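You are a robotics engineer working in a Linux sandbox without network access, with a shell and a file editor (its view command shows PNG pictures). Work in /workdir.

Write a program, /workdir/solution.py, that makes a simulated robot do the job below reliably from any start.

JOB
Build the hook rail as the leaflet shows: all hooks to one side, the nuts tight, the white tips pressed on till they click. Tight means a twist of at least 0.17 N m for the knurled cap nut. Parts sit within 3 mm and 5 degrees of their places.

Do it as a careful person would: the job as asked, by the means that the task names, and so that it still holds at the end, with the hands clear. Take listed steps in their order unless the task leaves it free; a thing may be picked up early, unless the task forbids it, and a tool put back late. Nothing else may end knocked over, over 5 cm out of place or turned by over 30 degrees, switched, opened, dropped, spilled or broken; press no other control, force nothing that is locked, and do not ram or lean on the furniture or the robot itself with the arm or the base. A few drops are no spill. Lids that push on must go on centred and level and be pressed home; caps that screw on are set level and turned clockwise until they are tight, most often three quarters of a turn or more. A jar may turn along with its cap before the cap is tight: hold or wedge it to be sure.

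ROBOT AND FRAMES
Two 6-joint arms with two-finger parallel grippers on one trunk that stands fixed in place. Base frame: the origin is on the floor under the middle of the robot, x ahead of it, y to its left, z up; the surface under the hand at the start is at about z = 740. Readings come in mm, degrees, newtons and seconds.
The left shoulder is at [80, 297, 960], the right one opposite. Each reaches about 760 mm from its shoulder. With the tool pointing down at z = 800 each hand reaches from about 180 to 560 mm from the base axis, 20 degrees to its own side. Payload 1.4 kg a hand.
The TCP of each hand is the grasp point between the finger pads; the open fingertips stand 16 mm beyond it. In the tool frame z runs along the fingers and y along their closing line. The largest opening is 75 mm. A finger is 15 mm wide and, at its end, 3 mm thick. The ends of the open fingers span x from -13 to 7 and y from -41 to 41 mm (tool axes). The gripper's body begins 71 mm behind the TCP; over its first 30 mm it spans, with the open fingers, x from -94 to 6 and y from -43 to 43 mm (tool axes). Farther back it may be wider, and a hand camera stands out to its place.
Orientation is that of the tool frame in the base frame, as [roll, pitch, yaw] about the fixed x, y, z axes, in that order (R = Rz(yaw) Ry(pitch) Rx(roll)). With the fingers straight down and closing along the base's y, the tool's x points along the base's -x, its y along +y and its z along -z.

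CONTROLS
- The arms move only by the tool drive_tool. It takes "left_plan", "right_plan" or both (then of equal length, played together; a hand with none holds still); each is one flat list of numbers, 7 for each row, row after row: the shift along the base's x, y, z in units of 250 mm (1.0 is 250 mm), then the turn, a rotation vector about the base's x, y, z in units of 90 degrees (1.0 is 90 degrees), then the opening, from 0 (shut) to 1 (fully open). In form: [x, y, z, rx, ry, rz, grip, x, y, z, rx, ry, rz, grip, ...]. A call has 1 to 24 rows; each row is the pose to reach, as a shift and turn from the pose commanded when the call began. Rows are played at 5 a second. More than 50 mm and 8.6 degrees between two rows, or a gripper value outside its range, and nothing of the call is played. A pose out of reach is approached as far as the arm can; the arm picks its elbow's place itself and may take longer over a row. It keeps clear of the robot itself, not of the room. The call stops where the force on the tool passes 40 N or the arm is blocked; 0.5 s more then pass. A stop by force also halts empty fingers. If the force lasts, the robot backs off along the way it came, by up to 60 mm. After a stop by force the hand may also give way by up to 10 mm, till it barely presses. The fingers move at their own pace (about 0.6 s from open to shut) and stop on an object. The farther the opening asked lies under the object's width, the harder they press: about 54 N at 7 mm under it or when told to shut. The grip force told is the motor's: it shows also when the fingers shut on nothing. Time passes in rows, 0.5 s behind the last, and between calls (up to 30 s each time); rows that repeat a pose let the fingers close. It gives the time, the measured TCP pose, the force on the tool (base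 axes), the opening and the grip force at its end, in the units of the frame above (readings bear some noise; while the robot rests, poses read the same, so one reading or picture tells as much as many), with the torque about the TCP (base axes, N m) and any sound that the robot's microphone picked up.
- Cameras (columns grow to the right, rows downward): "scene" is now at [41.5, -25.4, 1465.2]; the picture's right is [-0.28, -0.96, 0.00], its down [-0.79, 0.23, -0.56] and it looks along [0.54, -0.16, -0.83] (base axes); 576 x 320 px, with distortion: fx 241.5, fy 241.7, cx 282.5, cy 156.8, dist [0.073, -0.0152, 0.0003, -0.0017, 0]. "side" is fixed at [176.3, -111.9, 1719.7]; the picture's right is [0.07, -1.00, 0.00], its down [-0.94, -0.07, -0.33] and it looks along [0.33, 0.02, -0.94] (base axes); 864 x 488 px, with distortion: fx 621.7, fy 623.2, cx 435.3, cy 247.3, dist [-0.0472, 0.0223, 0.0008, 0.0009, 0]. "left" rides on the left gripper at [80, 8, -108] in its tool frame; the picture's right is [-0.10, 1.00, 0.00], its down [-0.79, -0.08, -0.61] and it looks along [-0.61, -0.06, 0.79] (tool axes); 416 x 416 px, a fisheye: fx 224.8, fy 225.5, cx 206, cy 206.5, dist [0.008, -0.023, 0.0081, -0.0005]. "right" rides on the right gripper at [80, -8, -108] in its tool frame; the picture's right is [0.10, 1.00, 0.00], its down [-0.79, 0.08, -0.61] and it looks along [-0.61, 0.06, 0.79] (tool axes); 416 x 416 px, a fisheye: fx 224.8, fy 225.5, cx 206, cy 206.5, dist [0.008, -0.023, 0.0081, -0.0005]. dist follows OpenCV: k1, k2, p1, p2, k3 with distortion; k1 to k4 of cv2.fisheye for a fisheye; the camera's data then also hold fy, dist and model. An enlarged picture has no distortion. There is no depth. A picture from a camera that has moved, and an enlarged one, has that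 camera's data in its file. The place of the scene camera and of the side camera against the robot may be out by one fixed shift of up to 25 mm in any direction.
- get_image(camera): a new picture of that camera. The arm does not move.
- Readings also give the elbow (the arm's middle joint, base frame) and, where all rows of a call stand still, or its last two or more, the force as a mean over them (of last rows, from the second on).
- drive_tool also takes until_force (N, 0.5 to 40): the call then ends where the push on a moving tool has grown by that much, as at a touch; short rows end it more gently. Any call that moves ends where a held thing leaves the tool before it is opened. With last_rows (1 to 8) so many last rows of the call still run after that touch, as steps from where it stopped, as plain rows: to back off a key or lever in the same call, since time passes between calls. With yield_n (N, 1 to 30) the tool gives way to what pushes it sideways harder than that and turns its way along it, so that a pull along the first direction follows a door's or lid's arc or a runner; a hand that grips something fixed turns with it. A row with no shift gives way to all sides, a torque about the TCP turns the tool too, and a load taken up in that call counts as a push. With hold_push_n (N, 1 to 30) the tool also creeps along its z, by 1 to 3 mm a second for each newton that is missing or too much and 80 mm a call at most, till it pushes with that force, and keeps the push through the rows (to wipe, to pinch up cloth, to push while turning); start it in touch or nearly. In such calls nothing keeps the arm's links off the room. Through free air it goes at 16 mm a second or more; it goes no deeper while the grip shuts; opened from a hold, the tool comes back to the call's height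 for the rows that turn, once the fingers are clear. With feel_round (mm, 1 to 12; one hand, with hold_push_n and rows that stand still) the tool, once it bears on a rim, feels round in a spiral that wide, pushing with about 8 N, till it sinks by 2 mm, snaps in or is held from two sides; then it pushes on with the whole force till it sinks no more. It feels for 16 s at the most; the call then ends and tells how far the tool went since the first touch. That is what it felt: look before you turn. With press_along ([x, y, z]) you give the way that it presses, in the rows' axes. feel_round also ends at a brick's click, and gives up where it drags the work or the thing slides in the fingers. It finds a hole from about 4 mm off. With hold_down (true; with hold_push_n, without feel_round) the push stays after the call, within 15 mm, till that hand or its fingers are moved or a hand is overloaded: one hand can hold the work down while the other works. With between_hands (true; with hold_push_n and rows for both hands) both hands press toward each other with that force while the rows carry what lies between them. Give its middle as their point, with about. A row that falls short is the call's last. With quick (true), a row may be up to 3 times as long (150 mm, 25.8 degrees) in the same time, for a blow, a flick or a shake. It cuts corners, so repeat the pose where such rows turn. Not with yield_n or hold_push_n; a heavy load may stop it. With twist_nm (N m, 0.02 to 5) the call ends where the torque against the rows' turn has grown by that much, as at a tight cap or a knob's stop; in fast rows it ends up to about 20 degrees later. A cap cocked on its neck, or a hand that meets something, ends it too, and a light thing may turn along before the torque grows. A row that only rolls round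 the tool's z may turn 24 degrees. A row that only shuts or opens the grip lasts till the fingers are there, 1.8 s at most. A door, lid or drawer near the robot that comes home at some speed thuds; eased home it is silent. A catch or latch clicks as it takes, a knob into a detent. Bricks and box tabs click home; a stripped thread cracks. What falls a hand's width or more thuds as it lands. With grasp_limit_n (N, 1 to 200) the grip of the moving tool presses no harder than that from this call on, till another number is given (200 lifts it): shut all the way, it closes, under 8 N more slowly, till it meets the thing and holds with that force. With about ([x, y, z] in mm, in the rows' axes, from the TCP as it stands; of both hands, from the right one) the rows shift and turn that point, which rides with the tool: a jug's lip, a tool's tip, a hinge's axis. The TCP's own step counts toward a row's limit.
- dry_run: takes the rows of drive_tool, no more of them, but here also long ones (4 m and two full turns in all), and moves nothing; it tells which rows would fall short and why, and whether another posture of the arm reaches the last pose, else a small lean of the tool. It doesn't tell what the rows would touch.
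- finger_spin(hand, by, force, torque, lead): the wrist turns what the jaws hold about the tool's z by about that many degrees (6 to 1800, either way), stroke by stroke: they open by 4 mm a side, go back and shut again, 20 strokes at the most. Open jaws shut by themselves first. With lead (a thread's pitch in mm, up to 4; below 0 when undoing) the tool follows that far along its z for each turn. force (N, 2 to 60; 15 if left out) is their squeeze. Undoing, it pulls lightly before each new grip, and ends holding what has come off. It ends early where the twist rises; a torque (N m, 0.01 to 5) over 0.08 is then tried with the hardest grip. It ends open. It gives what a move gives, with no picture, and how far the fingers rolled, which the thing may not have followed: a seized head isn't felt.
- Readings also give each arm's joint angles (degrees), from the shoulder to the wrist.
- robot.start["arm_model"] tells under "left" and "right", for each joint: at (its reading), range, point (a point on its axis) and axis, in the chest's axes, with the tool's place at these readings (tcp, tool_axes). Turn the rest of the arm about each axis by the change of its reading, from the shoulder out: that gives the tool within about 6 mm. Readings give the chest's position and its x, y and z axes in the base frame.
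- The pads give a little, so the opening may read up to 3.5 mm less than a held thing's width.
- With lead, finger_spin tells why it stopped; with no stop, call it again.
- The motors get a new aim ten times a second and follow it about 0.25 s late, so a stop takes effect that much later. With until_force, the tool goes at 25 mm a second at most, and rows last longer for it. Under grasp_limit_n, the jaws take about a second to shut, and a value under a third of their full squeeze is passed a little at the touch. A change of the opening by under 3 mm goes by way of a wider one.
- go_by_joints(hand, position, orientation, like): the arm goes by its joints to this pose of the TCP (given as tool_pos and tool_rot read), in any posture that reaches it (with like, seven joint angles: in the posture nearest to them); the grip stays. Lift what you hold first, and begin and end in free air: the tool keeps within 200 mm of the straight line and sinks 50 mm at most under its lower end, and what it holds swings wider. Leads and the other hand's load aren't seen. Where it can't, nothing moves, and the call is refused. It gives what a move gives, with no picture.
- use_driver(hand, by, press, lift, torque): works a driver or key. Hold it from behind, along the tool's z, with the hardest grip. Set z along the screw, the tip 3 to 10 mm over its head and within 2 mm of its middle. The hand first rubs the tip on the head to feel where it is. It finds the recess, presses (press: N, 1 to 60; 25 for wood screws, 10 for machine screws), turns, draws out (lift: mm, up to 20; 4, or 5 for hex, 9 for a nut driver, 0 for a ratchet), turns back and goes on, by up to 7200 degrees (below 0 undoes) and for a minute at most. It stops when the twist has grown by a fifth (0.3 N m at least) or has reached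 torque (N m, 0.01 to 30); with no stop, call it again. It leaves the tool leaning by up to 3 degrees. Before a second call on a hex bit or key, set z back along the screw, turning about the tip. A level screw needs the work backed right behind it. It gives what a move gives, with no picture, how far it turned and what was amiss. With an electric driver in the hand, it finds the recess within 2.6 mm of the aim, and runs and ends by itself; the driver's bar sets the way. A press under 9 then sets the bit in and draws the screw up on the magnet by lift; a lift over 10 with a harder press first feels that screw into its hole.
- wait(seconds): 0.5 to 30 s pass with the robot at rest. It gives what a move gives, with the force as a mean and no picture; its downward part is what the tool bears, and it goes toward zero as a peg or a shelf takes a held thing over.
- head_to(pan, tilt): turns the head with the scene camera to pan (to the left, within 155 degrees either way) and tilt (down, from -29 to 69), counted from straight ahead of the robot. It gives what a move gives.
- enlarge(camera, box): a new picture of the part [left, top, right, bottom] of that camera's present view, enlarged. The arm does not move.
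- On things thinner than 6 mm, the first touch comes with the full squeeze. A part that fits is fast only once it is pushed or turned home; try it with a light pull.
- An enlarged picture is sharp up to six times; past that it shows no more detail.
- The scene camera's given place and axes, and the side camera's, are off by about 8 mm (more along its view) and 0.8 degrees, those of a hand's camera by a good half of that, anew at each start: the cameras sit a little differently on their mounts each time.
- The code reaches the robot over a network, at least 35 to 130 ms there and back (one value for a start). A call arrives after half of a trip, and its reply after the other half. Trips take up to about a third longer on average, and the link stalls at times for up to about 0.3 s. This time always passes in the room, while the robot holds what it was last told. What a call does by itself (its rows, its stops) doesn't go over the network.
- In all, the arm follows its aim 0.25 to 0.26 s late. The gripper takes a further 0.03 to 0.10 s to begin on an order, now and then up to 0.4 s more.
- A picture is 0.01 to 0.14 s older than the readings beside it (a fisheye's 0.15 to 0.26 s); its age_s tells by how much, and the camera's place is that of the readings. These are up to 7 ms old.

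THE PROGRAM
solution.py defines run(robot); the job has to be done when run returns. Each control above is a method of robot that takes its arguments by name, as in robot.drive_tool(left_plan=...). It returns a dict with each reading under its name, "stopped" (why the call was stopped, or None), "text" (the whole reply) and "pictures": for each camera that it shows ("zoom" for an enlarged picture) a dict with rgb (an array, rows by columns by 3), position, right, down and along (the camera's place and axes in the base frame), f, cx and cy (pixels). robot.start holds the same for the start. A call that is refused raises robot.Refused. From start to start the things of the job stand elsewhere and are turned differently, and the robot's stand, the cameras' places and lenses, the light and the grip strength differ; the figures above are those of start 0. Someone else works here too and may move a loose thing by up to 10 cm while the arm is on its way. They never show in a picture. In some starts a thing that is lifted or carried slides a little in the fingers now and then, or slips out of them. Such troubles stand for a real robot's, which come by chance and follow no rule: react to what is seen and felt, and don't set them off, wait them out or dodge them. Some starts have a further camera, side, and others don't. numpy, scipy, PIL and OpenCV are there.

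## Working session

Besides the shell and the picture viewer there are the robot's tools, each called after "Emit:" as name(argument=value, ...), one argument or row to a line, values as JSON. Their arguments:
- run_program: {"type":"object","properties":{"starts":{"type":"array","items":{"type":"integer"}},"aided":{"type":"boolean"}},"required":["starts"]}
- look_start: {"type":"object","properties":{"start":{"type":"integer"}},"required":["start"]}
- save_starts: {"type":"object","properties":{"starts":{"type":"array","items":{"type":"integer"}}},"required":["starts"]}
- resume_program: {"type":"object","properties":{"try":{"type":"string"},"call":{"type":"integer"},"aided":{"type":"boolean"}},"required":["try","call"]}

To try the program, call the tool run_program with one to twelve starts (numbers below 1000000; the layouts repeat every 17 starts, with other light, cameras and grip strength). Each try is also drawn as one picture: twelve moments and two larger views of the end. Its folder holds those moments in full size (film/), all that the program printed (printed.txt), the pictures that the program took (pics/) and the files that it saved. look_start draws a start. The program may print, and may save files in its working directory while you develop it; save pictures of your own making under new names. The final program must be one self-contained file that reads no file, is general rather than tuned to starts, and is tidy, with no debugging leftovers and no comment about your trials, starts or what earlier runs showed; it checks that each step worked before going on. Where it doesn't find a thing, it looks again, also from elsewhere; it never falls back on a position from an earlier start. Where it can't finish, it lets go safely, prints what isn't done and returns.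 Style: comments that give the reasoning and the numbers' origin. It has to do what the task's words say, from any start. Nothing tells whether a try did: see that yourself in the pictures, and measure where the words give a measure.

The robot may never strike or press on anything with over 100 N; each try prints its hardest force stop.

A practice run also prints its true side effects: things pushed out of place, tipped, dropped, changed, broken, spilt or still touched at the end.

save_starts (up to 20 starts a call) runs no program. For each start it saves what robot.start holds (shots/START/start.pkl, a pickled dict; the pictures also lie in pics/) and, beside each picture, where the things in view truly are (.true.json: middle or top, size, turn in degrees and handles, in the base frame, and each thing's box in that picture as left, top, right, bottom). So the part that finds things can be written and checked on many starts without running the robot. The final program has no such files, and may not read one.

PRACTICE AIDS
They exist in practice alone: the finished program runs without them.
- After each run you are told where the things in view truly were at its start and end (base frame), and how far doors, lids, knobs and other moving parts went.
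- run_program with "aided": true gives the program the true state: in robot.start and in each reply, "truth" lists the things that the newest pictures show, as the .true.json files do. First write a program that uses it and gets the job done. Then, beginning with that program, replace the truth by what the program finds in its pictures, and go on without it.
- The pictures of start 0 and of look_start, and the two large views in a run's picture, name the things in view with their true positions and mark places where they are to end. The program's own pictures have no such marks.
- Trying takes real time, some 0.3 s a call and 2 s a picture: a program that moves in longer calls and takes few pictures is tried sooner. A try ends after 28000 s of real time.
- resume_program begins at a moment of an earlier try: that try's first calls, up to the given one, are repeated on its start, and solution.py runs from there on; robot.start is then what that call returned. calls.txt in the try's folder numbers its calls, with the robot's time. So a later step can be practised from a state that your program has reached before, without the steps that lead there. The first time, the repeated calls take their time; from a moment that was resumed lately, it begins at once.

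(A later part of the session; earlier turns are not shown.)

```bash
cd /workdir && cat src/00*.py src/10_kin.py src/15_shapes.py src/20_view.py
```

```text
import copy
import functools

import numpy as np
import cv2
from scipy.spatial import ConvexHull
from scipy.optimize import least_squares
from scipy.spatial.transform import Rotation

# ---------------------------------------------------------------- geometry
# All lengths are in mm, all angles in degrees.

UP = np.array([0.0, 0.0, 1.0])
DOWN = np.diag([-1.0, 1.0, -1.0])    # tool axes: fingers down, camera toward the robot
TABLE = 740.0                        # the calibration makes this the table's height


def unit(v):
    return v / np.maximum(np.linalg.norm(v, axis=-1, keepdims=True), 1e-9)


def norm(v):
    return np.linalg.norm(v, axis=-1)


def wrap(angle, period=360.0):
    return (angle + period / 2) % period - period / 2


def heading(v):
    return np.degrees(np.arctan2(v[..., 1], v[..., 0]))


def flat(angle):
    """Level unit vector with this heading."""
    a = np.radians(angle)
    return np.stack([np.cos(a), np.sin(a), 0 * a], -1)


def turn(axis, angle):
    """Rotation about x (0), y (1) or z (2); takes arrays of angles too."""
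    a = np.radians(np.asarray(angle, float))
    i, j = (axis + 1) % 3, (axis + 2) % 3
    m = np.zeros(a.shape + (3, 3))
    m[..., axis, axis] = 1
    m[..., i, i] = m[..., j, j] = np.cos(a)
    m[..., j, i] = np.sin(a)
    m[..., i, j] = -np.sin(a)
    return m


def from_rotvec(v):
    return Rotation.from_rotvec(v, degrees=True).as_matrix()


def to_rotvec(m):
    return Rotation.from_matrix(m).as_rotvec(degrees=True)


def attitude(yaw, tilt=0.0, roll=0.0):
    """Tool axes. yaw: where the camera looks; tilt swings the fingers that way,
    about their closing line; roll lifts one end of the closing line."""
    return turn(2, yaw) @ turn(0, roll) @ turn(1, -np.asarray(tilt, float)) @ DOWN


# ---------------------------------------------------------------- kinematics
# Link lengths as robot.start["arm_model"] gives them; both arms are alike.

SHOULDER_OUT, UPPER_ARM, FOREARM = 20.0, 264.0, float(np.hypot(245, 60))
FOREARM_KINK = float(np.degrees(np.arctan2(60, 245)))
WRIST_LINK = 74.0
WRIST_TO_TCP = np.array([44.0, 0.0, 166.3])      # tool axes
# Joint ranges: pan, shoulder, elbow, wrist pitch, wrist yaw (0 = straight), roll.
# The elbow's lower end is where the arm is stretched out.
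JOINT_LOW = np.array([-120.0, -60.0, FOREARM_KINK, -88.0, -88.0, -118.0])
JOINT_HIGH = np.array([120.0, 118.0, 165.0, 88.0, 88.0, 118.0])


def forward(q):
    """TCP position (from the top of the pan axis) and tool axes for joint angles q."""
    upper = np.radians(q[..., 1])
    fore = np.radians(q[..., 1] + q[..., 2] - FOREARM_KINK)
    pitch = q[..., 1] + q[..., 2] + q[..., 3]
    link = np.radians(pitch)
    out = SHOULDER_OUT + UPPER_ARM * np.sin(upper) + FOREARM * np.sin(fore) + WRIST_LINK * np.sin(link)
    up = UPPER_ARM * np.cos(upper) + FOREARM * np.cos(fore) + WRIST_LINK * np.cos(link)
    axes = turn(2, q[..., 0]) @ turn(1, pitch - 180) @ turn(0, q[..., 4]) @ turn(2, q[..., 5]) @ DOWN
    return flat(q[..., 0]) * out[..., None] + UP * up[..., None] + axes @ WRIST_TO_TCP, axes


def inverse(pos, axes):
    """Joint angles, elbow up. Out of reach, the elbow comes out under its lower end."""
    wrist = pos - axes @ WRIST_TO_TCP
    pan = heading(wrist)
    local = turn(2, -pan) @ axes
    pitch = np.degrees(np.arctan2(local[..., 0, 2], local[..., 2, 2])) % 360
    yaw = np.degrees(np.arcsin(np.clip(local[..., 1, 2], -1, 1)))
    rest = turn(0, -yaw) @ turn(1, 180 - pitch) @ local @ DOWN
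    out = norm(wrist[..., :2]) - SHOULDER_OUT - WRIST_LINK * np.sin(np.radians(pitch))
    up = wrist[..., 2] - WRIST_LINK * np.cos(np.radians(pitch))
    cos_bend = (out ** 2 + up ** 2 - UPPER_ARM ** 2 - FOREARM ** 2) / (2 * UPPER_ARM * FOREARM)
    bend = np.arccos(np.clip(cos_bend, -1, 1))
    shoulder = np.degrees(np.arctan2(out, up)
                          - np.arctan2(FOREARM * np.sin(bend), UPPER_ARM + FOREARM * np.cos(bend)))
    elbow = np.degrees(bend) + FOREARM_KINK - 100 * np.maximum(cos_bend - 1, 0)
    return np.stack([pan, shoulder, elbow, pitch - shoulder - elbow, yaw, heading(rest[..., 0])], -1)



# ---------------------------------------------------------------- shapes
# Every thing is a few convex solids. They give the edges to look for in a picture,
# tell what hides what, and tell how near the hand would come.

def segment(start, end, step):
    """Points along a straight edge, each followed by the edge's direction."""
    count = max(1, int(round(norm(end - start) / step)))
    points = start + np.outer((np.arange(count) + 0.5) / count, end - start)
    return np.c_[points, np.tile(unit(end - start), (count, 1))]


def circle(radius, height, step):
    around = np.linspace(0, 360, max(8, int(2 * np.pi * radius / step)), endpoint=False)
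    return np.c_[flat(around) * radius + UP * height, flat(around + 90)]


class Lathe:
    """A turned solid: (radius, height) pairs from its foot up. On a smooth one only
    the outline shows, on the others every rim."""

    def __init__(self, profile, at=(0, 0, 0), axes=np.eye(3), bore=0.0, smooth=False):
        self.radii, self.heights = np.array(profile, float).T
        self.at, self.axes, self.bore, self.smooth = np.array(at, float), axes, bore, smooth

    def gap(self, points):
        local = (points - self.at) @ self.axes
        z = local[..., 2]
        return np.maximum(norm(local[..., :2]) - np.interp(z, self.heights, self.radii),
                          np.maximum(self.heights[0] - z, z - self.heights[-1]))

    def edges(self, eye, step):
        eye = (eye - self.at) @ self.axes
        r, z = self.radii, self.heights
        # A face is seen where the cosine of the angle from the eye's side exceeds its limit.
        limits = (r[:-1] - (z[:-1] - eye[2]) * np.diff(r) / np.diff(z)) / norm(eye[:2])
        limits = np.r_[2 * np.sign(eye[2] - z[0]), limits, 2 * np.sign(z[-1] - eye[2])]
        found = [circle(self.bore, z[-1], step)] if self.bore else []
        for i in range(len(r)):
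            rim = circle(r[i], z[i], step)
            cosine = rim[:, :2] @ unit(eye[:2]) / r[i]
            below, above = cosine > limits[i], cosine > limits[i + 1]
            found.append(rim[below ^ above if self.smooth else below | above])
            if abs(limits[i + 1]) < 1:
                for way in flat(heading(eye) + np.degrees(np.arccos(limits[i + 1])) * np.array([-1, 1])):
                    found.append(segment(way * r[i] + UP * z[i], way * r[i + 1] + UP * z[i + 1], step))
        found = np.concatenate(found)
        return np.c_[found[:, :3] @ self.axes.T + self.at, found[:, 3:] @ self.axes.T]


class Hull:
    """The convex solid round these corners."""

    def __init__(self, corners):
        hull = ConvexHull(corners)
        self.corners, self.planes = hull.points, hull.equations
        self.creases = [hull.points[np.intersect1d(hull.simplices[a], hull.simplices[b])]
                        for a, others in enumerate(hull.neighbors) for b in others
                        if a < b and self.planes[a, :3] @ self.planes[b, :3] < 0.99]

    def gap(self, points):
        return (points @ self.planes[:, :3].T + self.planes[:, 3]).max(-1)

    def edges(self, eye, step):
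        return np.concatenate([segment(a, b, step) for a, b in self.creases])


def block(xs, ys, zs):
    return Hull([(x, y, z) for x in xs for y in ys for z in zs])


def fingers(opening, length):
    """The last `length` mm of both fingers, in tool axes. As the hand's camera shows them,
    they are straight on its side, and widen and thicken evenly from a flat end."""
    return [Hull([(x, side * (opening / 2 + y), FINGERTIP - back) for back in (0, length)
                  for x in (7, -4.2 - 0.9 * back) for y in (0, 2.75 + 0.173 * back)]) for side in (-1, 1)]


# The parts' sizes, measured in enlarged pictures. A part's origin is in the middle of
# its foot (a hook's: under its hub); a hook's prong lies along x, the rail along y.
FINGERTIP = 16.0
STUD_PLACES = np.outer([127.5, 42.5, -42.5, -127.5], [0, 1, 0])
STUD_TOP = 56.0
PRONG = np.array([47.0, 0.0, 0.0])
PRONG_TOP = 40.0


def stud(at):
    return [Lathe([(4, 6), (4, 39)], at, smooth=True), Lathe([(4, 38.7), (4, 54.4), (2.9, STUD_TOP)], at)]


SHAPES = {
    "stud": stud((0, 0, 0)),
    "plate": [block((-30, 30), (-170, 170), (0, 6))] + [solid for at in STUD_PLACES for solid in stud(at)],
    "bar": [block((-15, 15), (-170, 170), (0, 6))]
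           + [Lathe([(4.5, 5), (4.5, 6)], at) for at in STUD_PLACES],
    "spacer": [Lathe([(10, 0), (10, 16)], bore=5.6)],
    "nut": [Lathe([(10.7, 0), (10.9, 15.3)], smooth=True), Lathe([(10.9, 16.6), (8, 21.6), (7.3, 22)])],
    "tip": [Lathe([(7.5, 0), (7.5, 12.6), (6.1, 14.6), (4, 16)], smooth=True)],
    "hook": [Lathe([(3.5, 8), (3.5, PRONG[0])], (0, 0, 9.8), turn(1, 90), smooth=True),
             Lathe([(3.5, 9.8), (3.5, 38.8), (2.4, PRONG_TOP)], PRONG),
             Lathe([(10, 4), (10, 15), (9, 16)], bore=4.6)]
            + [block((side * inner, side * 19), (-11, 11), zs)
               for side in (-1, 1) for inner, zs in ((5.5, (4, 8)), (15.5, (0, 4)))],
}


SIGHT_STEPS = np.r_[0.5, 1, 2, 3, 4.5, 6:30:2, 30:100:4, 100:200:8]      # along a line of sight


class Thing:
    """Solids with a pose: a part, the fingers, or something in the way."""

    def __init__(self, kind, pos, axes=np.eye(3), solids=None):
        self.kind, self.pos, self.axes = kind, np.array(pos, float), axes
        self.solids = SHAPES[kind] if solids is None else solids
        self.match = 0.0

    def at(self, pos, axes=None):
        return Thing(self.kind, pos, self.axes if axes is None else axes, self.solids)

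    def seen_from(self, pos, axes):
        """The same thing in the frame with this pose."""
        return self.at((self.pos - pos) @ axes, axes.T @ self.axes)

    def carried_by(self, pos, axes):
        return self.at(pos + axes @ self.pos, axes @ self.axes)

    def world(self, points):
        return points @ self.axes.T + self.pos

    def gap(self, points):
        """About how far these points are from it; below 0 inside."""
        local = (points - self.pos) @ self.axes
        return functools.reduce(np.minimum, (solid.gap(local) for solid in self.solids))

    @property
    def yaw(self):
        return heading(self.axes[:, 0])

    def skin(self):
        """Points along its edges, close enough that no finger fits between them."""
        above = np.array([1.0, 0, 2000])
        return self.world(np.concatenate([solid.edges(above, 5.0)[:, :3] for solid in self.solids]))

    def edges(self, eye, step, cover=()):
        """Points on the edges that show from there, and the edges' directions."""
        found = np.concatenate([solid.edges((eye - self.pos) @ self.axes, step) for solid in self.solids])
        points = self.world(found[:, :3])
        rays = points[:, None] + unit(eye - points)[:, None] * SIGHT_STEPS[:, None]
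        seen = self.gap(rays).min(1) > -0.15
        for other in cover:
            seen &= other.gap(rays).min(1) > 0.7
        return points[seen], found[seen, 3:] @ self.axes.T

# ---------------------------------------------------------------- pictures

class View:
    """A picture, its lens, and where its camera stood (axes: right, down, along)."""

    def __init__(self, picture):
        self.rgb = np.asarray(picture["rgb"])
        self.size = np.array(self.rgb.shape[1::-1])
        u, _, vt = np.linalg.svd(np.array([picture["right"], picture["down"], picture["along"]]).T)
        self.axes, self.pos = u @ vt, np.array(picture["position"], float)
        self.focal = np.array([picture["f"], picture.get("fy", picture["f"])], float)
        self.centre = np.array([picture["cx"], picture["cy"]], float)
        self.dist = picture.get("dist")
        self.fisheye = picture.get("model") == "fisheye"
        self.joints = self.tool = None            # a hand's picture: see Arm.place

    def pixels(self, points):
        seen = (points - self.pos) @ self.axes
        if self.fisheye:
            side = np.maximum(norm(seen[..., :2]), 1e-9)
            a = np.arctan2(side, seen[..., 2])
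            bent = a * (1 + sum(k * a ** (2 * i + 2) for i, k in enumerate(self.dist)))
            xy = seen[..., :2] * (bent / side)[..., None]
        else:
            xy = seen[..., :2] / np.maximum(seen[..., 2:], 1e-3)
            if self.dist is not None:
                r2 = np.minimum((xy ** 2).sum(-1, keepdims=True), 3.0)
                xy = xy * (1 + self.dist[0] * r2 + self.dist[1] * r2 ** 2)
        return xy * self.focal + self.centre

    def shows(self, pixels, border=2):
        inside = ((pixels >= border) & (pixels <= self.size - 1 - border)).all(-1)
        if self.fisheye:                          # the corners lie outside the lens's circle
            inside &= norm(pixels - self.centre) < 0.56 * self.size[0]
        return inside

    def box(self, points, least):
        """The box for enlarge that holds these points, at least that wide."""
        px = self.pixels(points)
        shape = self.size / self.size[0]
        width = min(max(least, *((px.max(0) - px.min(0)) / shape)), self.size[0])
        half = width * shape / 2
        middle = np.clip((px.max(0) + px.min(0)) / 2, half, self.size - half)
        return [int(round(v)) for v in (*(middle - half), *(middle + half))]


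    def crop(self, points, margin):
        """The part that shows these points and that many pixels around them."""
        px = self.pixels(np.atleast_2d(points))
        low = np.clip(px.min(0) - margin, 0, self.size - 8).astype(int)
        high = np.clip(px.max(0) + margin, low + 8, self.size).astype(int)
        part = copy.copy(self)
        part.rgb, part.size, part.centre = self.rgb[low[1]:high[1], low[0]:high[0]], high - low, self.centre - low
        return partcat: 'src/00*.py': No such file or directory
```

```bash
cd /workdir && cat src/25_fit.py src/30_survey.py
```

```text
# ---------------------------------------------------------------- fitting a shape to a picture

DIRECTIONS = 12          # edge directions told apart in the coarse search
CLEAR_EDGE = 0.12        # a step of this share of the brightness counts as a full edge
DARK = 25.0              # added to the brightness, so that grain in black doesn't count


def outline(view, thing, step, cover):
    """The thing's edge points within the picture, their pixels and unit normals."""
    points, ways = thing.edges(view.pos, step, cover)
    px = view.pixels(points)
    along = unit(view.pixels(points + 0.05 * ways) - px)
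    inside = view.shows(px, 3)
    return points[inside], px[inside], (along[:, ::-1] * [1, -1])[inside]


def motion(view, thing, points):
    """Pixels that these points move for each mm of shift and degree of turn of the thing."""
    moves = [np.broadcast_to(e, points.shape) for e in np.eye(3)]
    moves += [np.radians(np.cross(e, points - thing.pos)) for e in np.eye(3)]
    px = view.pixels(points)
    return np.stack([(view.pixels(points + 0.01 * m) - px) / 0.01 for m in moves], -1)


def edge_maps(view, shrink):
    """For each direction, how clearly an edge runs that way near each pixel (0 to 1)."""
    image = cv2.GaussianBlur(view.rgb.astype(np.float32), (0, 0), 0.4 + 0.6 * shrink)
    small = cv2.warpAffine(np.log(image + DARK), np.diag([1 / shrink] * 3)[:2], tuple((view.size / shrink).astype(int)))
    dy, dx = np.gradient(small, axis=(0, 1))
    xx, yy, xy = (dx * dx).mean(2), (dy * dy).mean(2), (dx * dy).mean(2)
    maps = []
    for a in np.arange(DIRECTIONS) * 2 * np.pi / DIRECTIONS:
        across = np.sqrt(np.maximum((xx - yy) * np.cos(a) + 2 * xy * np.sin(a), 0))
        maps.append(3 * across / (3 * across + CLEAR_EDGE))
    return np.array(maps, np.float32)


def search(view, thing, reach, turns=(0,), grain=0.7, step=1.5, cover=(), level=True):
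    """Slide the outline over the picture, up to `reach` mm and at each of these turns,
    to where it meets the most edges. With `level` the thing keeps its height."""
    middle = thing.edges(view.pos, 4 * step)[0].mean(0)
    rates = motion(view, thing, middle)[:, :3] * [1, 1, 0 if level else 1]
    scale = np.linalg.norm(rates, 2)
    shrink = max(1.0, grain * scale)
    half = int(np.ceil(reach * scale / shrink))
    maps = np.pad(edge_maps(view, shrink), ((0, 0), (half, half + 2), (half, half + 2)))
    grid = np.stack(np.meshgrid(*[np.arange(-half, half + 1)] * 2), -1) * shrink
    shifts = grid @ np.linalg.pinv(rates).T
    # Of two equal matches the nearer one is the likelier.
    favour = np.where(norm(shifts) <= reach, 1 - 0.1 * (norm(shifts) / reach) ** 2, 0)
    best = thing.at(thing.pos)
    for angle in turns:
        trial = thing.at(thing.pos, turn(2, angle) @ thing.axes)
        _, px, normals = outline(view, trial, step, cover)
        kinds = np.round(heading(normals) / 180 * DIRECTIONS).astype(int) % DIRECTIONS
        total = np.zeros(favour.shape, np.float32)
        for kind, (x, y) in zip(kinds, np.round(px / shrink).astype(int)):
            total += maps[kind, y:y + 2 * half + 1, x:x + 2 * half + 1]
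        scores = total * favour / max(len(px), 1)
        if scores.max() > best.match:
            best = trial.at(thing.pos + shifts.reshape(-1, 3)[scores.argmax()])
            best.match = scores.max()
    return best


def find_edges(image, px, normals, reach):
    """Across each outline point, the offset in pixels of the best edge and its clearness."""
    offsets = np.arange(-np.ceil(reach) - 2, np.ceil(reach) + 2.1, 0.5)
    profile = 0
    for aside in (-2, 0, 2):
        at = px[:, None] + normals[:, None] * offsets[:, None] + aside * (normals[:, ::-1] * [1, -1])[:, None]
        profile += cv2.remap(image, at.astype(np.float32), None, cv2.INTER_LINEAR, borderMode=cv2.BORDER_REPLICATE) / 3
    steps = norm(profile[:, 4:] - profile[:, :-4]) / (norm(profile).mean(1, keepdims=True) + np.sqrt(3) * DARK)
    before, here, after = steps[:, :-2], steps[:, 1:-1], steps[:, 2:]
    clear = np.where((here >= before) & (here > after), 2 * here / (2 * here + CLEAR_EDGE), 0)
    exact = offsets[3:-3] + 0.25 * (before - after) / np.minimum(before - 2 * here + after, -1e-9)
    pick = np.arange(len(px)), (clear * np.exp(-0.5 * (offsets[3:-3] / reach) ** 2 * 2)).argmax(1)
    return np.clip(exact[pick], -2 * reach, 2 * reach), clear[pick]


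def refine(views, thing, spread, step=0.8, cover=(), prior=None):
    """Draw the outline onto the nearest edges. `spread` is how far the pose may differ
    from the prior one: three shifts and three turns. The result's `match` is the share
    of its outline that lies on a clear edge."""
    prior = prior or thing
    spread = np.array(spread, float) + 1e-4
    images = [cv2.GaussianBlur(view.rgb.astype(np.float32), (0, 0), 1.0) for view in views]
    for reach_mm, least in ((1.0, 3), (0.7, 2.5), (0.5, 2), (0.4, 1.5), (0.3, 1.5), (0.3, 1.5)):
        found = [np.zeros((0, 9))]
        for view, image in zip(views, images):
            points, px, normals = outline(view, thing, step, cover)
            if len(points):
                rates = np.einsum("ni,nij->nj", normals, motion(view, thing, points))
                reach = max(reach_mm * norm(rates[:, :3]).mean(), least)
                found.append(np.c_[(*find_edges(image, px, normals, reach), np.full(len(px), reach), rates)])
        found = np.concatenate(found)
        if len(found) < 10:
            return thing.at(thing.pos)
        (offsets, clear, reach), rates = found[:, :3].T, found[:, 3:]
        drift = np.r_[thing.pos - prior.pos, to_rotvec(thing.axes @ prior.axes.T)]
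        change = np.zeros(6)
        for _ in range(4):
            misses = (offsets - rates @ change) / reach
            # Neighbouring points err alike, so the outline counts as 50 readings to a pixel.
            weights = clear ** 2 / (1 + (2 * misses) ** 2) ** 2 * 50 / len(found)
            change = np.linalg.solve((rates.T * weights) @ rates + np.diag(spread ** -2.0),
                                     (rates.T * weights) @ offsets - drift / spread ** 2)
        thing = thing.at(thing.pos + change[:3], from_rotvec(change[3:]) @ thing.axes)
    thing.match = np.mean((clear > 0.35) & (np.abs(misses) < 0.7))
    thing.soft = np.mean(clear * np.exp(-(misses * reach) ** 2))
    return thing


# ---------------------------------------------------------------- the survey

# The stretch of table that either arm can reach, in tiles that the head camera enlarges.
TILE_XS = ((120, 360), (340, 580), (560, 820))
TILE_YS = ((-700, -310), (-340, 50), (20, 410))
MAP_GRAIN = 0.7          # mm to a pixel of the map, about what the tiles resolve
MAP_CORNER = np.array([TILE_XS[-1][1], TILE_YS[-1][1], TABLE])
BAR_LIES = TABLE + 14    # on its two blocks


def warmth(rgb):
    """Red over blue: 0.5 to 0.8 on the table's wood in any light, near 0 on the parts."""
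    return np.log((rgb[..., 0] + 8.0) / (rgb[..., 2] + 8.0))


def patches(mask, least):
    """The mask's connected patches of at least that many square mm, as pixel lists."""
    count, labels, stats, _ = cv2.connectedComponentsWithStats(mask.astype(np.uint8))
    return [np.argwhere(labels[y:y + h, x:x + w] == i)[:, ::-1] + (x, y)
            for i, (x, y, w, h, area) in enumerate(stats) if i and area * MAP_GRAIN ** 2 >= least]


def morph(mask, operation, size):
    disc = cv2.getStructuringElement(cv2.MORPH_ELLIPSE, (int(size / MAP_GRAIN) | 1,) * 2)
    return cv2.morphologyEx(mask.astype(np.uint8), operation, disc) > 0


class Survey:
    """Pictures taken from one place, joined into a map that looks straight down."""

    def __init__(self, tiles):
        eye = tiles[0].pos
        x, y = np.meshgrid(np.arange(MAP_CORNER[0], TILE_XS[0][0], -MAP_GRAIN),
                           np.arange(MAP_CORNER[1], TILE_YS[0][0], -MAP_GRAIN), indexing="ij")
        ground = np.stack([x, y, np.full(x.shape, TABLE)], -1)
        rgb, best = np.zeros(ground.shape, np.float32), np.zeros(x.shape)
        for tile in tiles:
            px = tile.pixels(ground).astype(np.float32)
            inside = np.minimum(px, tile.size - 1 - px).min(-1) * tile.shows(px)
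            # Each picture has an exposure of its own; its wood is brought to one level.
            wood = tile.rgb[warmth(tile.rgb) > 0.35]
            gain = 130 / np.median(wood[:, 1]) if len(wood) > 2000 else 1.0
            rgb[inside > best] = gain * cv2.remap(tile.rgb, px, None, cv2.INTER_LINEAR)[inside > best]
            best = np.maximum(best, inside)
        self.view = View(dict(rgb=rgb, position=eye, right=[0, -1, 0], down=[-1, 0, 0], along=[0, 0, -1],
                              f=(eye[2] - TABLE) / MAP_GRAIN, cx=(MAP_CORNER[1] - eye[1]) / MAP_GRAIN,
                              cy=(MAP_CORNER[0] - eye[0]) / MAP_GRAIN))
        soft = cv2.GaussianBlur(rgb, (0, 0), 1.0)
        warm = warmth(soft)
        self.grey = warm < 0.6 * np.median(warm[warm > 0.35])
        # Brightness as a share of the wood's nearby, which evens out the shadows.
        around = lambda a: cv2.blur((a * ~self.grey).astype(np.float32), (120, 120)) + 1e-3 * a.mean()
        self.light = soft[..., 1] / (around(soft[..., 1]) / around(np.ones(x.shape)))

    def ground(self, px, height):
        """The points at this height that these pixels show."""
        offset = (np.asarray(px, float) - self.view.centre) / self.view.focal * (self.view.pos[2] - height)
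        return np.concatenate([self.view.pos[:2] - offset[..., ::-1], 0 * offset[..., :1] + height], -1)

    def strip(self, kind, width, height):
        """The plate or the bar: a black strip, 340 mm long and about this wide."""
        for patch in patches(morph(self.grey & (self.light < 0.95), cv2.MORPH_OPEN, 7), 0.6 * 340 * width):
            points = self.ground(patch, height + 4)
            _, _, (along, across, _) = np.linalg.svd(points - points.mean(0), full_matrices=False)
            sizes = np.sqrt(12) * (points @ np.c_[along, across]).std(0)
            if abs(sizes[0] - 340) < 30 and abs(sizes[1] - width) < 12:
                guess = Thing(kind, points.mean(0) - 4 * UP, turn(2, wrap(heading(across), 180)))
                view = self.view.crop(guess.world(STUD_PLACES), 100)
                # Its length tells how far away it is: the camera's height may be 30 mm off.
                px = self.view.pixels(guess.pos)
                trials = [search(view, guess.at(self.ground(px, height + rise)), 5, step=3)
                          for rise in range(-36, 37, 6)]
                return refine([view], max(trials, key=lambda trial: trial.match), [3, 3, 6, 0, 0, 1], step=2)
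        return None

    def leaflet(self):
        """The leaflet on its stand, from the straight foot of the large white patch."""
        for patch in patches(morph(self.grey & (self.light > 1.05), cv2.MORPH_OPEN, 10), 8000):
            lowest = np.zeros(self.view.size[0])
            np.maximum.at(lowest, patch[:, 0], patch[:, 1])
            foot = self.ground(np.c_[np.arange(len(lowest)), lowest][lowest > 20], TABLE)
            lines = [(angle, foot @ flat(angle)) for angle in np.arange(-25.0, 25.0, 0.5)]
            angle, ahead = max(lines, key=lambda line: (line[1] < line[1].min() + 5).sum())
            ends = (foot @ flat(angle + 90))[ahead < ahead.min() + 5]
            if np.ptp(ends) > 250 and ahead.min() > 400:
                # It is 425 mm wide and 270 mm high, and its top leans back by 150 mm.
                wedge = Hull([(x, y, z) for x, z in ((0, 0), (145, 270), (170, 270), (170, 0))
                              for y in (ends.min() - 3, ends.max() + 3)])
                return Thing("leaflet", flat(angle) * ahead.min() + UP * TABLE, turn(2, angle), [wedge])
        return None

    def parts(self, known):
        """The small parts on the table, leaving out what these known things show."""
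        # The parts are under 26 mm wide; plate, bar, leaflet and the room are wider.
        wide = morph(morph(morph(self.grey, cv2.MORPH_CLOSE, 2), cv2.MORPH_OPEN, 27), cv2.MORPH_DILATE, 3)
        small = morph(self.grey & ~wide, cv2.MORPH_OPEN, 3)
        found = []
        for patch in patches(morph(small, cv2.MORPH_CLOSE, 4), 110):
            middle, area = patch.mean(0), len(patch) * MAP_GRAIN ** 2
            length, breadth = 4 * MAP_GRAIN * np.linalg.svd(patch - middle, compute_uv=False) / np.sqrt(len(patch))
            ray = np.array([self.ground(middle, TABLE + height) for height in range(0, 80, 4)])
            if breadth < 8 or length > 110 or any(thing.gap(ray).min() < 8 for thing in known):
                continue
            # What stands out from the wood is a part's top: black on a spacer, about as
            # bright as the wood on a chrome nut, and half as bright again on a tip.
            light = np.percentile(self.light[patch[:, 1], patch[:, 0]], 75)
            kinds = (["hook"] if length > 42 and area > 550 else ["spacer"] if light < 0.55
                     else ["tip"] if light > 1.45 else ["nut"] if light < 1.1 else ["nut", "tip"])
            fits = [self.part(kind, middle) for kind in kinds]
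            found.append(max(fits, key=lambda fit: fit.match + (light - 1.3) * (fit.kind == "tip")))
        return found

    def part(self, kind, middle):
        guess = Thing(kind, self.ground(middle, TABLE + 12) - 12 * UP)
        hook = kind == "hook"
        view = self.view.crop(guess.pos, 130 if hook else 60)
        rough = search(view, guess, 22 if hook else 8, turns=range(0, 360, 5) if hook else (0,))
        return refine([view], rough, [2, 2, 0, 0, 0, 4 * hook])

    def bare(self, points):
        """For each point on the table, how many mm of bare wood lie all round it."""
        wood = ~morph(self.grey, cv2.MORPH_OPEN, 27) & self.view.rgb.any(-1)
        room = cv2.distanceTransform(np.pad(wood, 1).astype(np.uint8), cv2.DIST_L2, 3) * MAP_GRAIN
        px = np.clip(np.round(self.view.pixels(points)).astype(int), 0, self.view.size - 1)
        return room[px[..., 1] + 1, px[..., 0] + 1]
```

```bash
cd /workdir && cat src/40_arm.py src/50_plan.py
```

```text
# ---------------------------------------------------------------- one arm

class Setback(Exception):
    """A step did not work out; the caller looks again and retries."""


# What the readings get wrong, and by about how much (one standard deviation): six joint
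# offsets, a shift of the base against the head camera's survey, a turn of the camera
# about the TCP, and the sag of shoulder, elbow and wrist at full lever.
ERROR_SIZES = np.array([0.7, 1, 1, 3, 2.5, 2.5] + [20, 20, 8] + [0.5] * 3 + [0.7, 0.5, 0.5])
FULL_OPENING = 75.0


def joint_errors(q, errors):
    levers = np.sin(np.radians(np.cumsum(q[..., 1:4], -1)))
    extra = np.zeros(q.shape) + errors[:6]
    extra[..., 1:4] += levers * errors[12:15]
    return extra


class Arm:
    """Moves one hand in true coordinates; the calibration turns them into readings."""

    def __init__(self, robot, side):
        self.robot, self.side = robot, side
        model = robot.start["arm_model"][side]
        self.base = np.array([*model["point"][0][:2], model["point"][1][2]]) + robot.start["chest position"]
        self.errors = np.zeros(len(ERROR_SIZES))
        self.note(robot.start)
        self.aim, self.aim_known = self.read, True
        self.opening = FULL_OPENING
        self.lens = View(robot.start["pictures"][side])
        pos, axes = self.read
        self.mount = self.told_mount = (self.lens.pos - pos) @ axes, axes.T @ self.lens.axes
        self.sightings = []

    # -- readings and calibration

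    def note(self, reply):
        self.reply = reply
        get = lambda name: reply[self.side + "_" + name]
        self.read = np.array(get("tool_pos")), Rotation.from_euler("xyz", get("tool_rot"), degrees=True).as_matrix()
        self.width, self.force, self.moment = get("width"), np.array(get("wrist_force")), np.array(get("moment"))

    def true_pose(self, q, errors):
        pos, axes = forward(q + joint_errors(q, errors))
        return pos + self.base + errors[6:9], axes

    def camera_pose(self, pos, axes, errors):
        axes = axes @ from_rotvec(errors[9:12])
        return pos + axes @ self.mount[0], axes @ self.mount[1]

    def joints(self, pos, axes):
        """The joint readings that put the hand truly there."""
        q = inverse(pos - self.base - self.errors[6:9], axes)
        stretched = q[..., 2] - JOINT_LOW[2]
        q = q - joint_errors(q, self.errors)
        q[..., 2] = np.minimum(q[..., 2], np.where(stretched < 1, JOINT_LOW[2] + stretched, np.inf))
        return q

    def slack(self, pos, axes):
        """Degrees to the nearest joint limit. The elbow counts half, since the last
        degrees before it is stretched out add next to no reach."""
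        q = self.joints(pos, axes)
        room = np.minimum(q - JOINT_LOW, JOINT_HIGH - q)
        return (room * [1, 1, 0.5, 1, 1, 1]).min(-1)

    def to_reading(self, pos, axes):
        pos, axes = forward(self.joints(pos, axes))
        return pos + self.base, axes

    def to_true(self, pos, axes):
        return self.true_pose(inverse(pos - self.base, axes), self.errors)

    @property
    def pose(self):
        return self.to_true(*self.read)

    @property
    def goal(self):
        return self.to_true(*self.aim)

    # -- motion

    def play(self, poses, opening=None, **options):
        """Drive through these true poses, a row each; tells why the call stopped."""
        if opening is not None:
            self.opening = float(np.clip(opening, 0, FULL_OPENING))
        pos, axes = self.to_reading(np.array([p for p, _ in poses]), np.array([a for _, a in poses]))
        for first in range(0, len(poses), 24):
            shifts = pos[first:first + 24] - self.aim[0]
            turns = to_rotvec(axes[first:first + 24] @ self.aim[1].T)
            rows = np.c_[shifts / 250, turns / 90, np.full(len(shifts), self.opening / FULL_OPENING)]
            self.note(self.robot.drive_tool(**{self.side + "_plan": rows.ravel().tolist()}, **options))
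            last = first + len(shifts) - 1
            pushing = "hold_push_n" in options or "yield_n" in options
            # After a stop or a push only the robot knows its aim; the reading in free
            # air after the next move tells it again.
            if self.reply["stopped"] or pushing or not self.aim_known:
                self.aim = self.read
                self.aim_known = not (self.reply["stopped"] or pushing)
            else:
                self.aim = pos[last], axes[last]
            if self.reply["stopped"]:
                return self.reply["stopped"]
        return None

    def line(self, pos, axes=None, step=30.0, origin=None):
        """Poses along the straight way to there, from the present aim if no origin is given."""
        start, start_axes = origin or self.goal
        swing = to_rotvec((start_axes if axes is None else axes) @ start_axes.T)
        count = int(max(1, np.ceil(norm(pos - start) / step), np.ceil(norm(swing) / 7)))
        return [(start + (pos - start) * s, from_rotvec(swing * s) @ start_axes)
                for s in np.arange(1, count + 1) / count]

    def arc(self, origin, target, step=35.0):
        """Poses that swing round the pan axis: reach and roll then change evenly,
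        so that no joint meets its end between two poses that are in reach."""
        ends = []
        for pos, axes in (origin, target):
            yaw, roll, pitch = Rotation.from_matrix(axes @ DOWN).as_euler("ZXY", degrees=True)
            bearing = heading(pos - self.base)
            ends.append([bearing, norm((pos - self.base)[:2]), pos[2], wrap(yaw - bearing), -pitch, roll])
        start, change = np.array(ends[0]), np.subtract(ends[1], ends[0])
        length = norm(change[:3] * [np.radians(max(ends[0][1], ends[1][1])), 1, 1])
        swing = norm(np.array([change[0] + change[3], change[4], change[5]]))
        count = int(np.ceil(max(length / step, swing / 7.0))) + 2
        speed = np.minimum(np.minimum(np.arange(count), np.arange(count)[::-1]) * 0.4 + 0.35, 1.0)
        bearing, out, z, yaw, tilt, roll = (start + np.outer(np.cumsum(speed) / speed.sum(), change)).T
        points = self.base * [1, 1, 0] + flat(bearing) * out[:, None] + UP * z[:, None]
        return list(zip(points, attitude(bearing + yaw, tilt, roll)))

    def move(self, pos, axes=None, step=30.0, **options):
        return self.play(self.line(pos, axes, step), **options)

    def settle(self, pos, axes, wobble=3.0, within=None):
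        """Come to rest there. Joint friction leaves the hand up to 2 mm off; a dying
        spiral frees the joints and leaves 0.5 mm, which small corrections take out."""
        way = self.line(pos, axes)
        spiral = [(pos + flat(90.0 * k) * wobble * 0.72 ** k, axes) for k in range(8)]
        if self.play(way + spiral + [(pos, axes)]):
            raise Setback("the hand was stopped on its way")
        for _ in range(5 if within else 0):
            miss = pos - self.pose[0]
            if norm(miss * [1, 1, 0.4]) < within:
                break
            self.play([(self.goal[0] + 0.7 * miss, axes)] * 2)

    def grip(self, opening, **options):
        self.play([self.goal], opening=opening, **options)

    # -- its camera

    def place(self, view):
        """Give a hand camera's picture the true pose of its camera."""
        if view.joints is None:
            axes = view.axes @ self.told_mount[1].T
            view.joints = inverse(view.pos - axes @ self.told_mount[0] - self.base, axes)
        view.tool = self.true_pose(view.joints, self.errors)
        view.pos, view.axes = self.camera_pose(*view.tool, self.errors)
        return view

    def wide_view(self):
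        return self.place(View(self.robot.get_image(camera=self.side)["pictures"][self.side]))

    def close_view(self, points, margin):
        """An enlarged picture of these points and that many mm around them."""
        self.lens.pos, self.lens.axes = self.camera_pose(*self.pose, self.errors)
        around = margin * np.array([[1, 0, 0], [-1, 0, 0], [0, 1, 0], [0, -1, 0]]) @ self.lens.axes.T
        box = self.lens.box((np.atleast_2d(points)[:, None] + around).reshape(-1, 3), self.lens.size[0] / 6)
        return self.place(View(self.robot.enlarge(camera=self.side, box=box)["pictures"]["zoom"]))

    def fingers_in(self, view):
        return Thing("fingers", *view.tool, fingers(self.width, 80))

    def sees(self, point, cover=()):
        """Whether the camera's line of sight to there is free of the fingers and these things."""
        ray = np.linspace(point, self.camera_pose(*self.pose, self.errors)[0], 80)
        return all(thing.gap(ray).min() > 6 for thing in [Thing("fingers", *self.pose, fingers(self.width, 80)), *cover])

    def find_fingers(self):
        """The camera sits up to 8 mm off its told place; the open fingertips tell the true one."""
        pos, axes = self.pose
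        view = self.close_view(pos + np.array([[7, -40, 6], [7, 40, 6]]) @ axes.T, 22)
        guess = Thing("fingers", *view.tool, fingers(FULL_OPENING, 22))
        nearer = unit(view.pos - guess.pos)
        found = max((search(view, guess.at(guess.pos + mm * nearer), 14, grain=0.5, level=False)
                     for mm in range(-9, 10, 3)), key=lambda trial: trial.match)
        for _ in range(2):
            found = refine([view], found, [4, 4, 4, 0.4, 0.4, 0.4], prior=guess)
        if found.match > 0.45:
            self.mount = (view.pos - found.pos) @ found.axes, found.axes.T @ view.axes
        log("fingers", self.side, (found.pos - guess.pos) @ guess.axes, found.match)
        show(view, [found], "fingers")
        return found.match > 0.45

    def sight(self, view, point, spot, doubt):
        """Remember that the view shows this spot of the plate at that point, to within `doubt` degrees."""
        self.sightings.append((view.joints, (point - view.pos) @ view.axes, spot, doubt))

    def calibrate(self, plate, play):
        """Find the errors with which all sightings agree, and the plate's pose, which may
        differ by about `play` mm from the given one. A single picture tells a direction
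        well and a distance badly, hence the twentyfold doubt along the line of sight."""
        joints, seen, spots, doubts = (np.array(column) for column in zip(*self.sightings))
        rays, count = unit(seen), len(ERROR_SIZES)
        moved = lambda x: plate.at(plate.pos + play * np.r_[x[:2], 0], turn(2, play / 5 * x[2]) @ plate.axes)

        def misses(x):
            errors = x[:count] * ERROR_SIZES
            pos, axes = self.camera_pose(*self.true_pose(joints, errors), errors)
            miss = np.einsum("ni,nij->nj", moved(x[count:]).world(spots) - pos, axes) - seen
            miss = (miss - 0.95 * (miss * rays).sum(1)[:, None] * rays) / (np.radians(doubts) * norm(seen))[:, None]
            return np.r_[(miss / (1 + (norm(miss)[:, None] / 3) ** 2) ** 0.25).ravel(), x]

        fit = least_squares(misses, np.r_[self.errors / ERROR_SIZES, 0, 0, 0])
        self.errors = fit.x[:count] * ERROR_SIZES
        self.fit = fit
        return moved(fit.x[count:])

    # -- room for the hand

    def shape(self, opening):
        """The hand's solids in tool axes, from the task's figures and side views of it."""
        roots = [Hull([(x, side * (opening / 2 + y), FINGERTIP - back)
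                       for back, far, thick in ((25, -27, 7.5), (70, -75, 22), (87, -94, 22))
                       for x in (7, far) for y in (0, thick)]) for side in (-1, 1)]
        corners = np.array([(x, y, z) for x in (-14, 14) for y in (-14, 14) for z in (-26, 2)])
        camera = Hull(corners @ self.told_mount[1].T + self.told_mount[0])
        strut, body = block((-20, 80), (-15, 15), (-125, -111)), block((-94, 8), (-45, 45), (-101, -71))
        return fingers(opening, 25) + roots + [camera, strut, body, block((-76, -12), (-32, 32), (-200, -101))]

    def own_stand(self):
        """The board that carries the arms overhangs the table; arms and head stand on it."""
        posts = [Lathe([(55, 880), (55, 1100)], (x, y, 0)) for x, y in ((60, 300), (60, -300), (-30, 0))]
        return Thing("stand", self.errors[6:9], solids=[block((-150, 153), (-452, 452), (805, 882))] + posts)

    def clearance(self, poses, opening, things, load=None):
        """The least gap in mm that hand and load leave to these things at these poses."""
        pos, axes = np.array([p for p, _ in poses]), np.array([a for _, a in poses])
        hand = Thing("hand", (0, 0, 0), solids=self.shape(opening))
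        points = np.concatenate([solid.corners for solid in hand.solids] + ([load.skin] if load else []))
        points = pos[:, None] + points @ axes.transpose(0, 2, 1)
        # The motor of the wrist's yaw stands 100 mm forward of the wrist and doesn't roll with the hand.
        q = self.joints(pos, axes)
        forward_axis = (turn(2, q[:, 0]) @ turn(1, q[:, 1:4].sum(1) - 180))[:, :, 0]
        motor = pos - axes @ WRIST_TO_TCP + 75 * forward_axis
        gaps = [1e3]
        for thing in things:
            if thing.gap(pos).min() > 300:
                continue
            skin = thing.skin[None] - pos[:, None]
            near = (skin @ axes)[norm(skin) < 230]
            gaps += [thing.gap(points).min(), thing.gap(motor).min() - 42, hand.gap(near).min(initial=1e3)]
        return min(gaps)


# ---------------------------------------------------------------- choosing a grip

# Where a part is held: its width between the pads, and how far over its foot the
# fingertips end (on a hook's hub just over the saddle, on the bar a little under it).
HOLDS = dict(spacer=(20, 3), nut=(22, 5), tip=(15, 3), hook=(20, 9.3), prong=(7, 24), bar=(30, -3))
ROUND = ("spacer", "nut", "tip")
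SIDE_ROOM = 7.0                      # between an open finger and the part
PAD = np.array([1.5, 0.0, 13.0])     # the middle of the pad's end, in tool axes
TILTS = (0, 5, 10, -10, 15, 20, -20, 25, 30, -30, 35, 40, 44, 48, 52)
HOVER = 45.0                         # how far a hand draws back from its work


class Grip:
    """The tool's pose in a part's frame. Tilting the hand about its closing line adds up
    to 200 mm of reach and leaves the pads flat on the part's upright sides."""

    def __init__(self, hold, tilt, turned=0.0, roll=0.0):
        self.hold, self.tilt, self.turned, self.roll = hold, tilt, turned, roll
        self.width, low = HOLDS[hold]
        self.opening = self.width + 2 * SIDE_ROOM
        self.axes = attitude(turned, tilt, roll)
        lowest = min(self.axes[2] @ (x, 0, FINGERTIP) for x in (-4.2, 7))
        self.pos = PRONG * (hold == "prong") - self.axes @ PAD * [1, 1, 0] + UP * (low - lowest)
        self.cost = (2 * abs(tilt) + 4 * abs(roll) + 60 * (hold == "prong")
                     + 0.4 * abs(wrap(turned, 180)) * (hold == "hook"))

    def on(self, part):
        return part.world(self.pos), part.axes @ self.axes


def grips(kind, tilts=TILTS, prong=False):
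    if kind == "hook":       # the fingers have to pass either side of its arm
        found = [Grip(kind, tilt, side + askew) for tilt in tilts for side in (0, 180)
                 for askew in (0, -15, 15, -30, 30)]
        found += [Grip("prong", tilt, turned) for tilt in tilts for turned in range(0, 360, 20) if prong]
    elif kind == "bar":      # across its middle, where it hangs level
        found = [Grip(kind, tilt, turned, roll) for tilt in range(-30, 31, 5) for turned in (-90, 90)
                 for roll in (0, -4, 4, -8, 8, -12, 12, -16, 16)]
    else:
        found = [Grip(kind, tilt) for tilt in tilts]
    return sorted(found, key=lambda grip: grip.cost)


def drawn_back(pose, distance):
    """Straight up, and a little back for a tilted hand, which has less reach higher up."""
    pos, axes = pose
    return pos + distance * (UP - 0.3 * axes[..., 2] * [1, 1, 0]), axes


class Workplace:
    """Where everything is, and how a hand gets about between it."""

    def __init__(self):
        self.plate = self.leaflet = self.map = None
        self.loose = []          # parts on the table, the bar among them
        self.fitted = []         # parts on the rail, in the plate's frame
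        self.blocks = []

    def rail(self):
        return [self.plate] + [part.carried_by(self.plate.pos, self.plate.axes) for part in self.fitted]

    def things(self, but=None):
        things = self.rail() + self.loose + self.blocks + [self.leaflet]
        return [thing for thing in things if thing is not None and thing is not but]

    def has_room(self, arm, grip, place, but):
        """Whether the open hand fits round a part at that place, and on its way in."""
        pose, things = grip.on(place), self.things(but)
        if place.kind == "hook":
            things.append(Thing("rest", place.pos, place.axes, place.solids[:2] if grip.hold == "hook"
                                else place.solids[2:]))
        poses = [drawn_back(pose, distance) for distance in (0, 15, HOVER)]
        camera_low = (pose[0] + pose[1] @ arm.told_mount[0])[2] - 18
        return (camera_low > TABLE + 8 and arm.clearance(poses, grip.opening, [arm.own_stand()]) > 6
                and arm.clearance(poses, grip.opening, things) > 2.5)

    def best_place(self, arm, grip, places, but, limit=np.inf):
        """Of these (cost, place) pairs the cheapest that this grip can serve, with its cost.
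        A round part is given the yaw that suits the hand."""
        swings = np.arange(-180, 180, 10) if places[0][1].kind in ROUND else np.zeros(1)
        extra = np.repeat([cost for cost, _ in places], len(swings))
        pos = np.repeat([place.pos for _, place in places], len(swings), 0)
        yaws = np.add.outer([place.yaw for _, place in places], swings).ravel()
        pose = pos + turn(2, yaws) @ grip.pos, turn(2, yaws) @ grip.axes
        slack = np.minimum(arm.slack(*pose), arm.slack(*drawn_back(pose, HOVER)))
        costs = extra + 0.1 * np.abs(wrap(yaws + grip.turned - heading(pos - arm.base))) + 150 / np.maximum(slack, 1)
        for i in np.argsort(costs):
            if slack[i] > 5 and costs[i] < limit:
                place = places[0][1].at(pos[i], turn(2, yaws[i]))
                if self.has_room(arm, grip, place, but):
                    return costs[i], place
        return np.inf, None

    def transfer(self, arm, part, targets, choices):
        """The best of these grips with which the arm can move the part to one of the
        (cost, place) targets: the grip and the part's poses before and after, or None."""
        best_cost, best = np.inf, None
        for grip in choices:
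            if grip.cost >= best_cost or not targets:
                break
            taking, start = self.best_place(arm, grip, [(grip.cost, part)], part, best_cost)
            if start:
                # A part that is gripped askew comes straight between the pads as it is lifted.
                straight = Grip(grip.hold, grip.tilt, grip.turned)
                leaving, end = self.best_place(arm, straight, targets, part, best_cost - taking)
                if end:
                    best_cost, best = taking + leaving, (grip, start, end)
        return best

    def free_spots(self, part, right):
        """(cost, place) pairs on the table from which the right hand can take the part
        upright. The more room the better, and a hook is wanted as it will sit."""
        x, y = np.meshgrid(np.arange(260.0, 500, 20), np.arange(-560.0, 140, 20))
        points = np.c_[x.ravel(), y.ravel(), np.full(x.size, TABLE)]
        others = [thing for thing in self.things(but=part) if thing.kind != "leaflet"]
        room = np.min([self.map.bare(points) + 10] + [thing.gap(points + 5 * UP) for thing in others], 0)
        reach = norm((points - right.base)[:, :2])
        costs = np.maximum(70 - room, 0) + 0.15 * np.maximum(np.abs(reach - 350) - 50, 0)
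        spots = []
        for i in np.argsort(costs):
            if room[i] > 32 and 230 < reach[i] < 480 and all(norm(points[i] - spot.pos) > 45 for _, spot in spots):
                for swing in range(-180, 180, 20) if part.kind == "hook" else (0,):
                    spot = part.at(points[i], turn(2, self.plate.yaw + 180 + swing))
                    if (min(thing.gap(spot.skin).min() for thing in others) > 15
                            and self.map.bare(spot.skin * [1, 1, 0] + TABLE * UP).min() > 12):
                        spots.append((costs[i] + abs(swing), spot))
        return spots

    def route(self, arm, target, load=None):
        """Poses from the hand's aim to the target: up, clear of the board, across and down."""
        def in_the_open(pose, height, pull):
            pos, axes = drawn_back(pose, max(height - pose[0][2], 0))
            inward = unit((arm.base - pos) * [1, 1, 0])
            above = next((pos + mm * inward for mm in range(0, 200, 10) if arm.slack(pos + mm * inward, axes) > 4), pos)
            pos = above + inward * min(pull, max(norm((above - arm.base)[:2]) - 380, 0))
            near_board = abs(pos[1]) < 520 and pos[2] < 1000
            return (above, axes), (np.r_[max(pos[0], 300), pos[1:]] if near_board else pos, axes)

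        things, routes = self.things() + [arm.own_stand()], []
        for height, pull in ((TABLE + 115, 0), (TABLE + 115, 70), (TABLE + 170, 70), (TABLE + 170, 200), (1020, 200)):
            corners = [arm.goal, *in_the_open(arm.goal, height, pull), *in_the_open(target, height, pull)[::-1], target]
            poses = []
            for leg, (origin, end) in enumerate(zip(corners, corners[1:])):
                if leg == 2:
                    poses += arm.arc(origin, end)
                elif norm(end[0] - origin[0]) > 1:
                    poses += arm.line(*end, step=25.0, origin=origin)
            slack = min(arm.slack(*pose) for pose in poses)
            routes.append((min(arm.clearance(poses[:-1], arm.opening, things, load), 10 + 10 * slack), poses))
            if routes[-1][0] > 10:
                break
        return max(routes, key=lambda route: route[0])[1]
```

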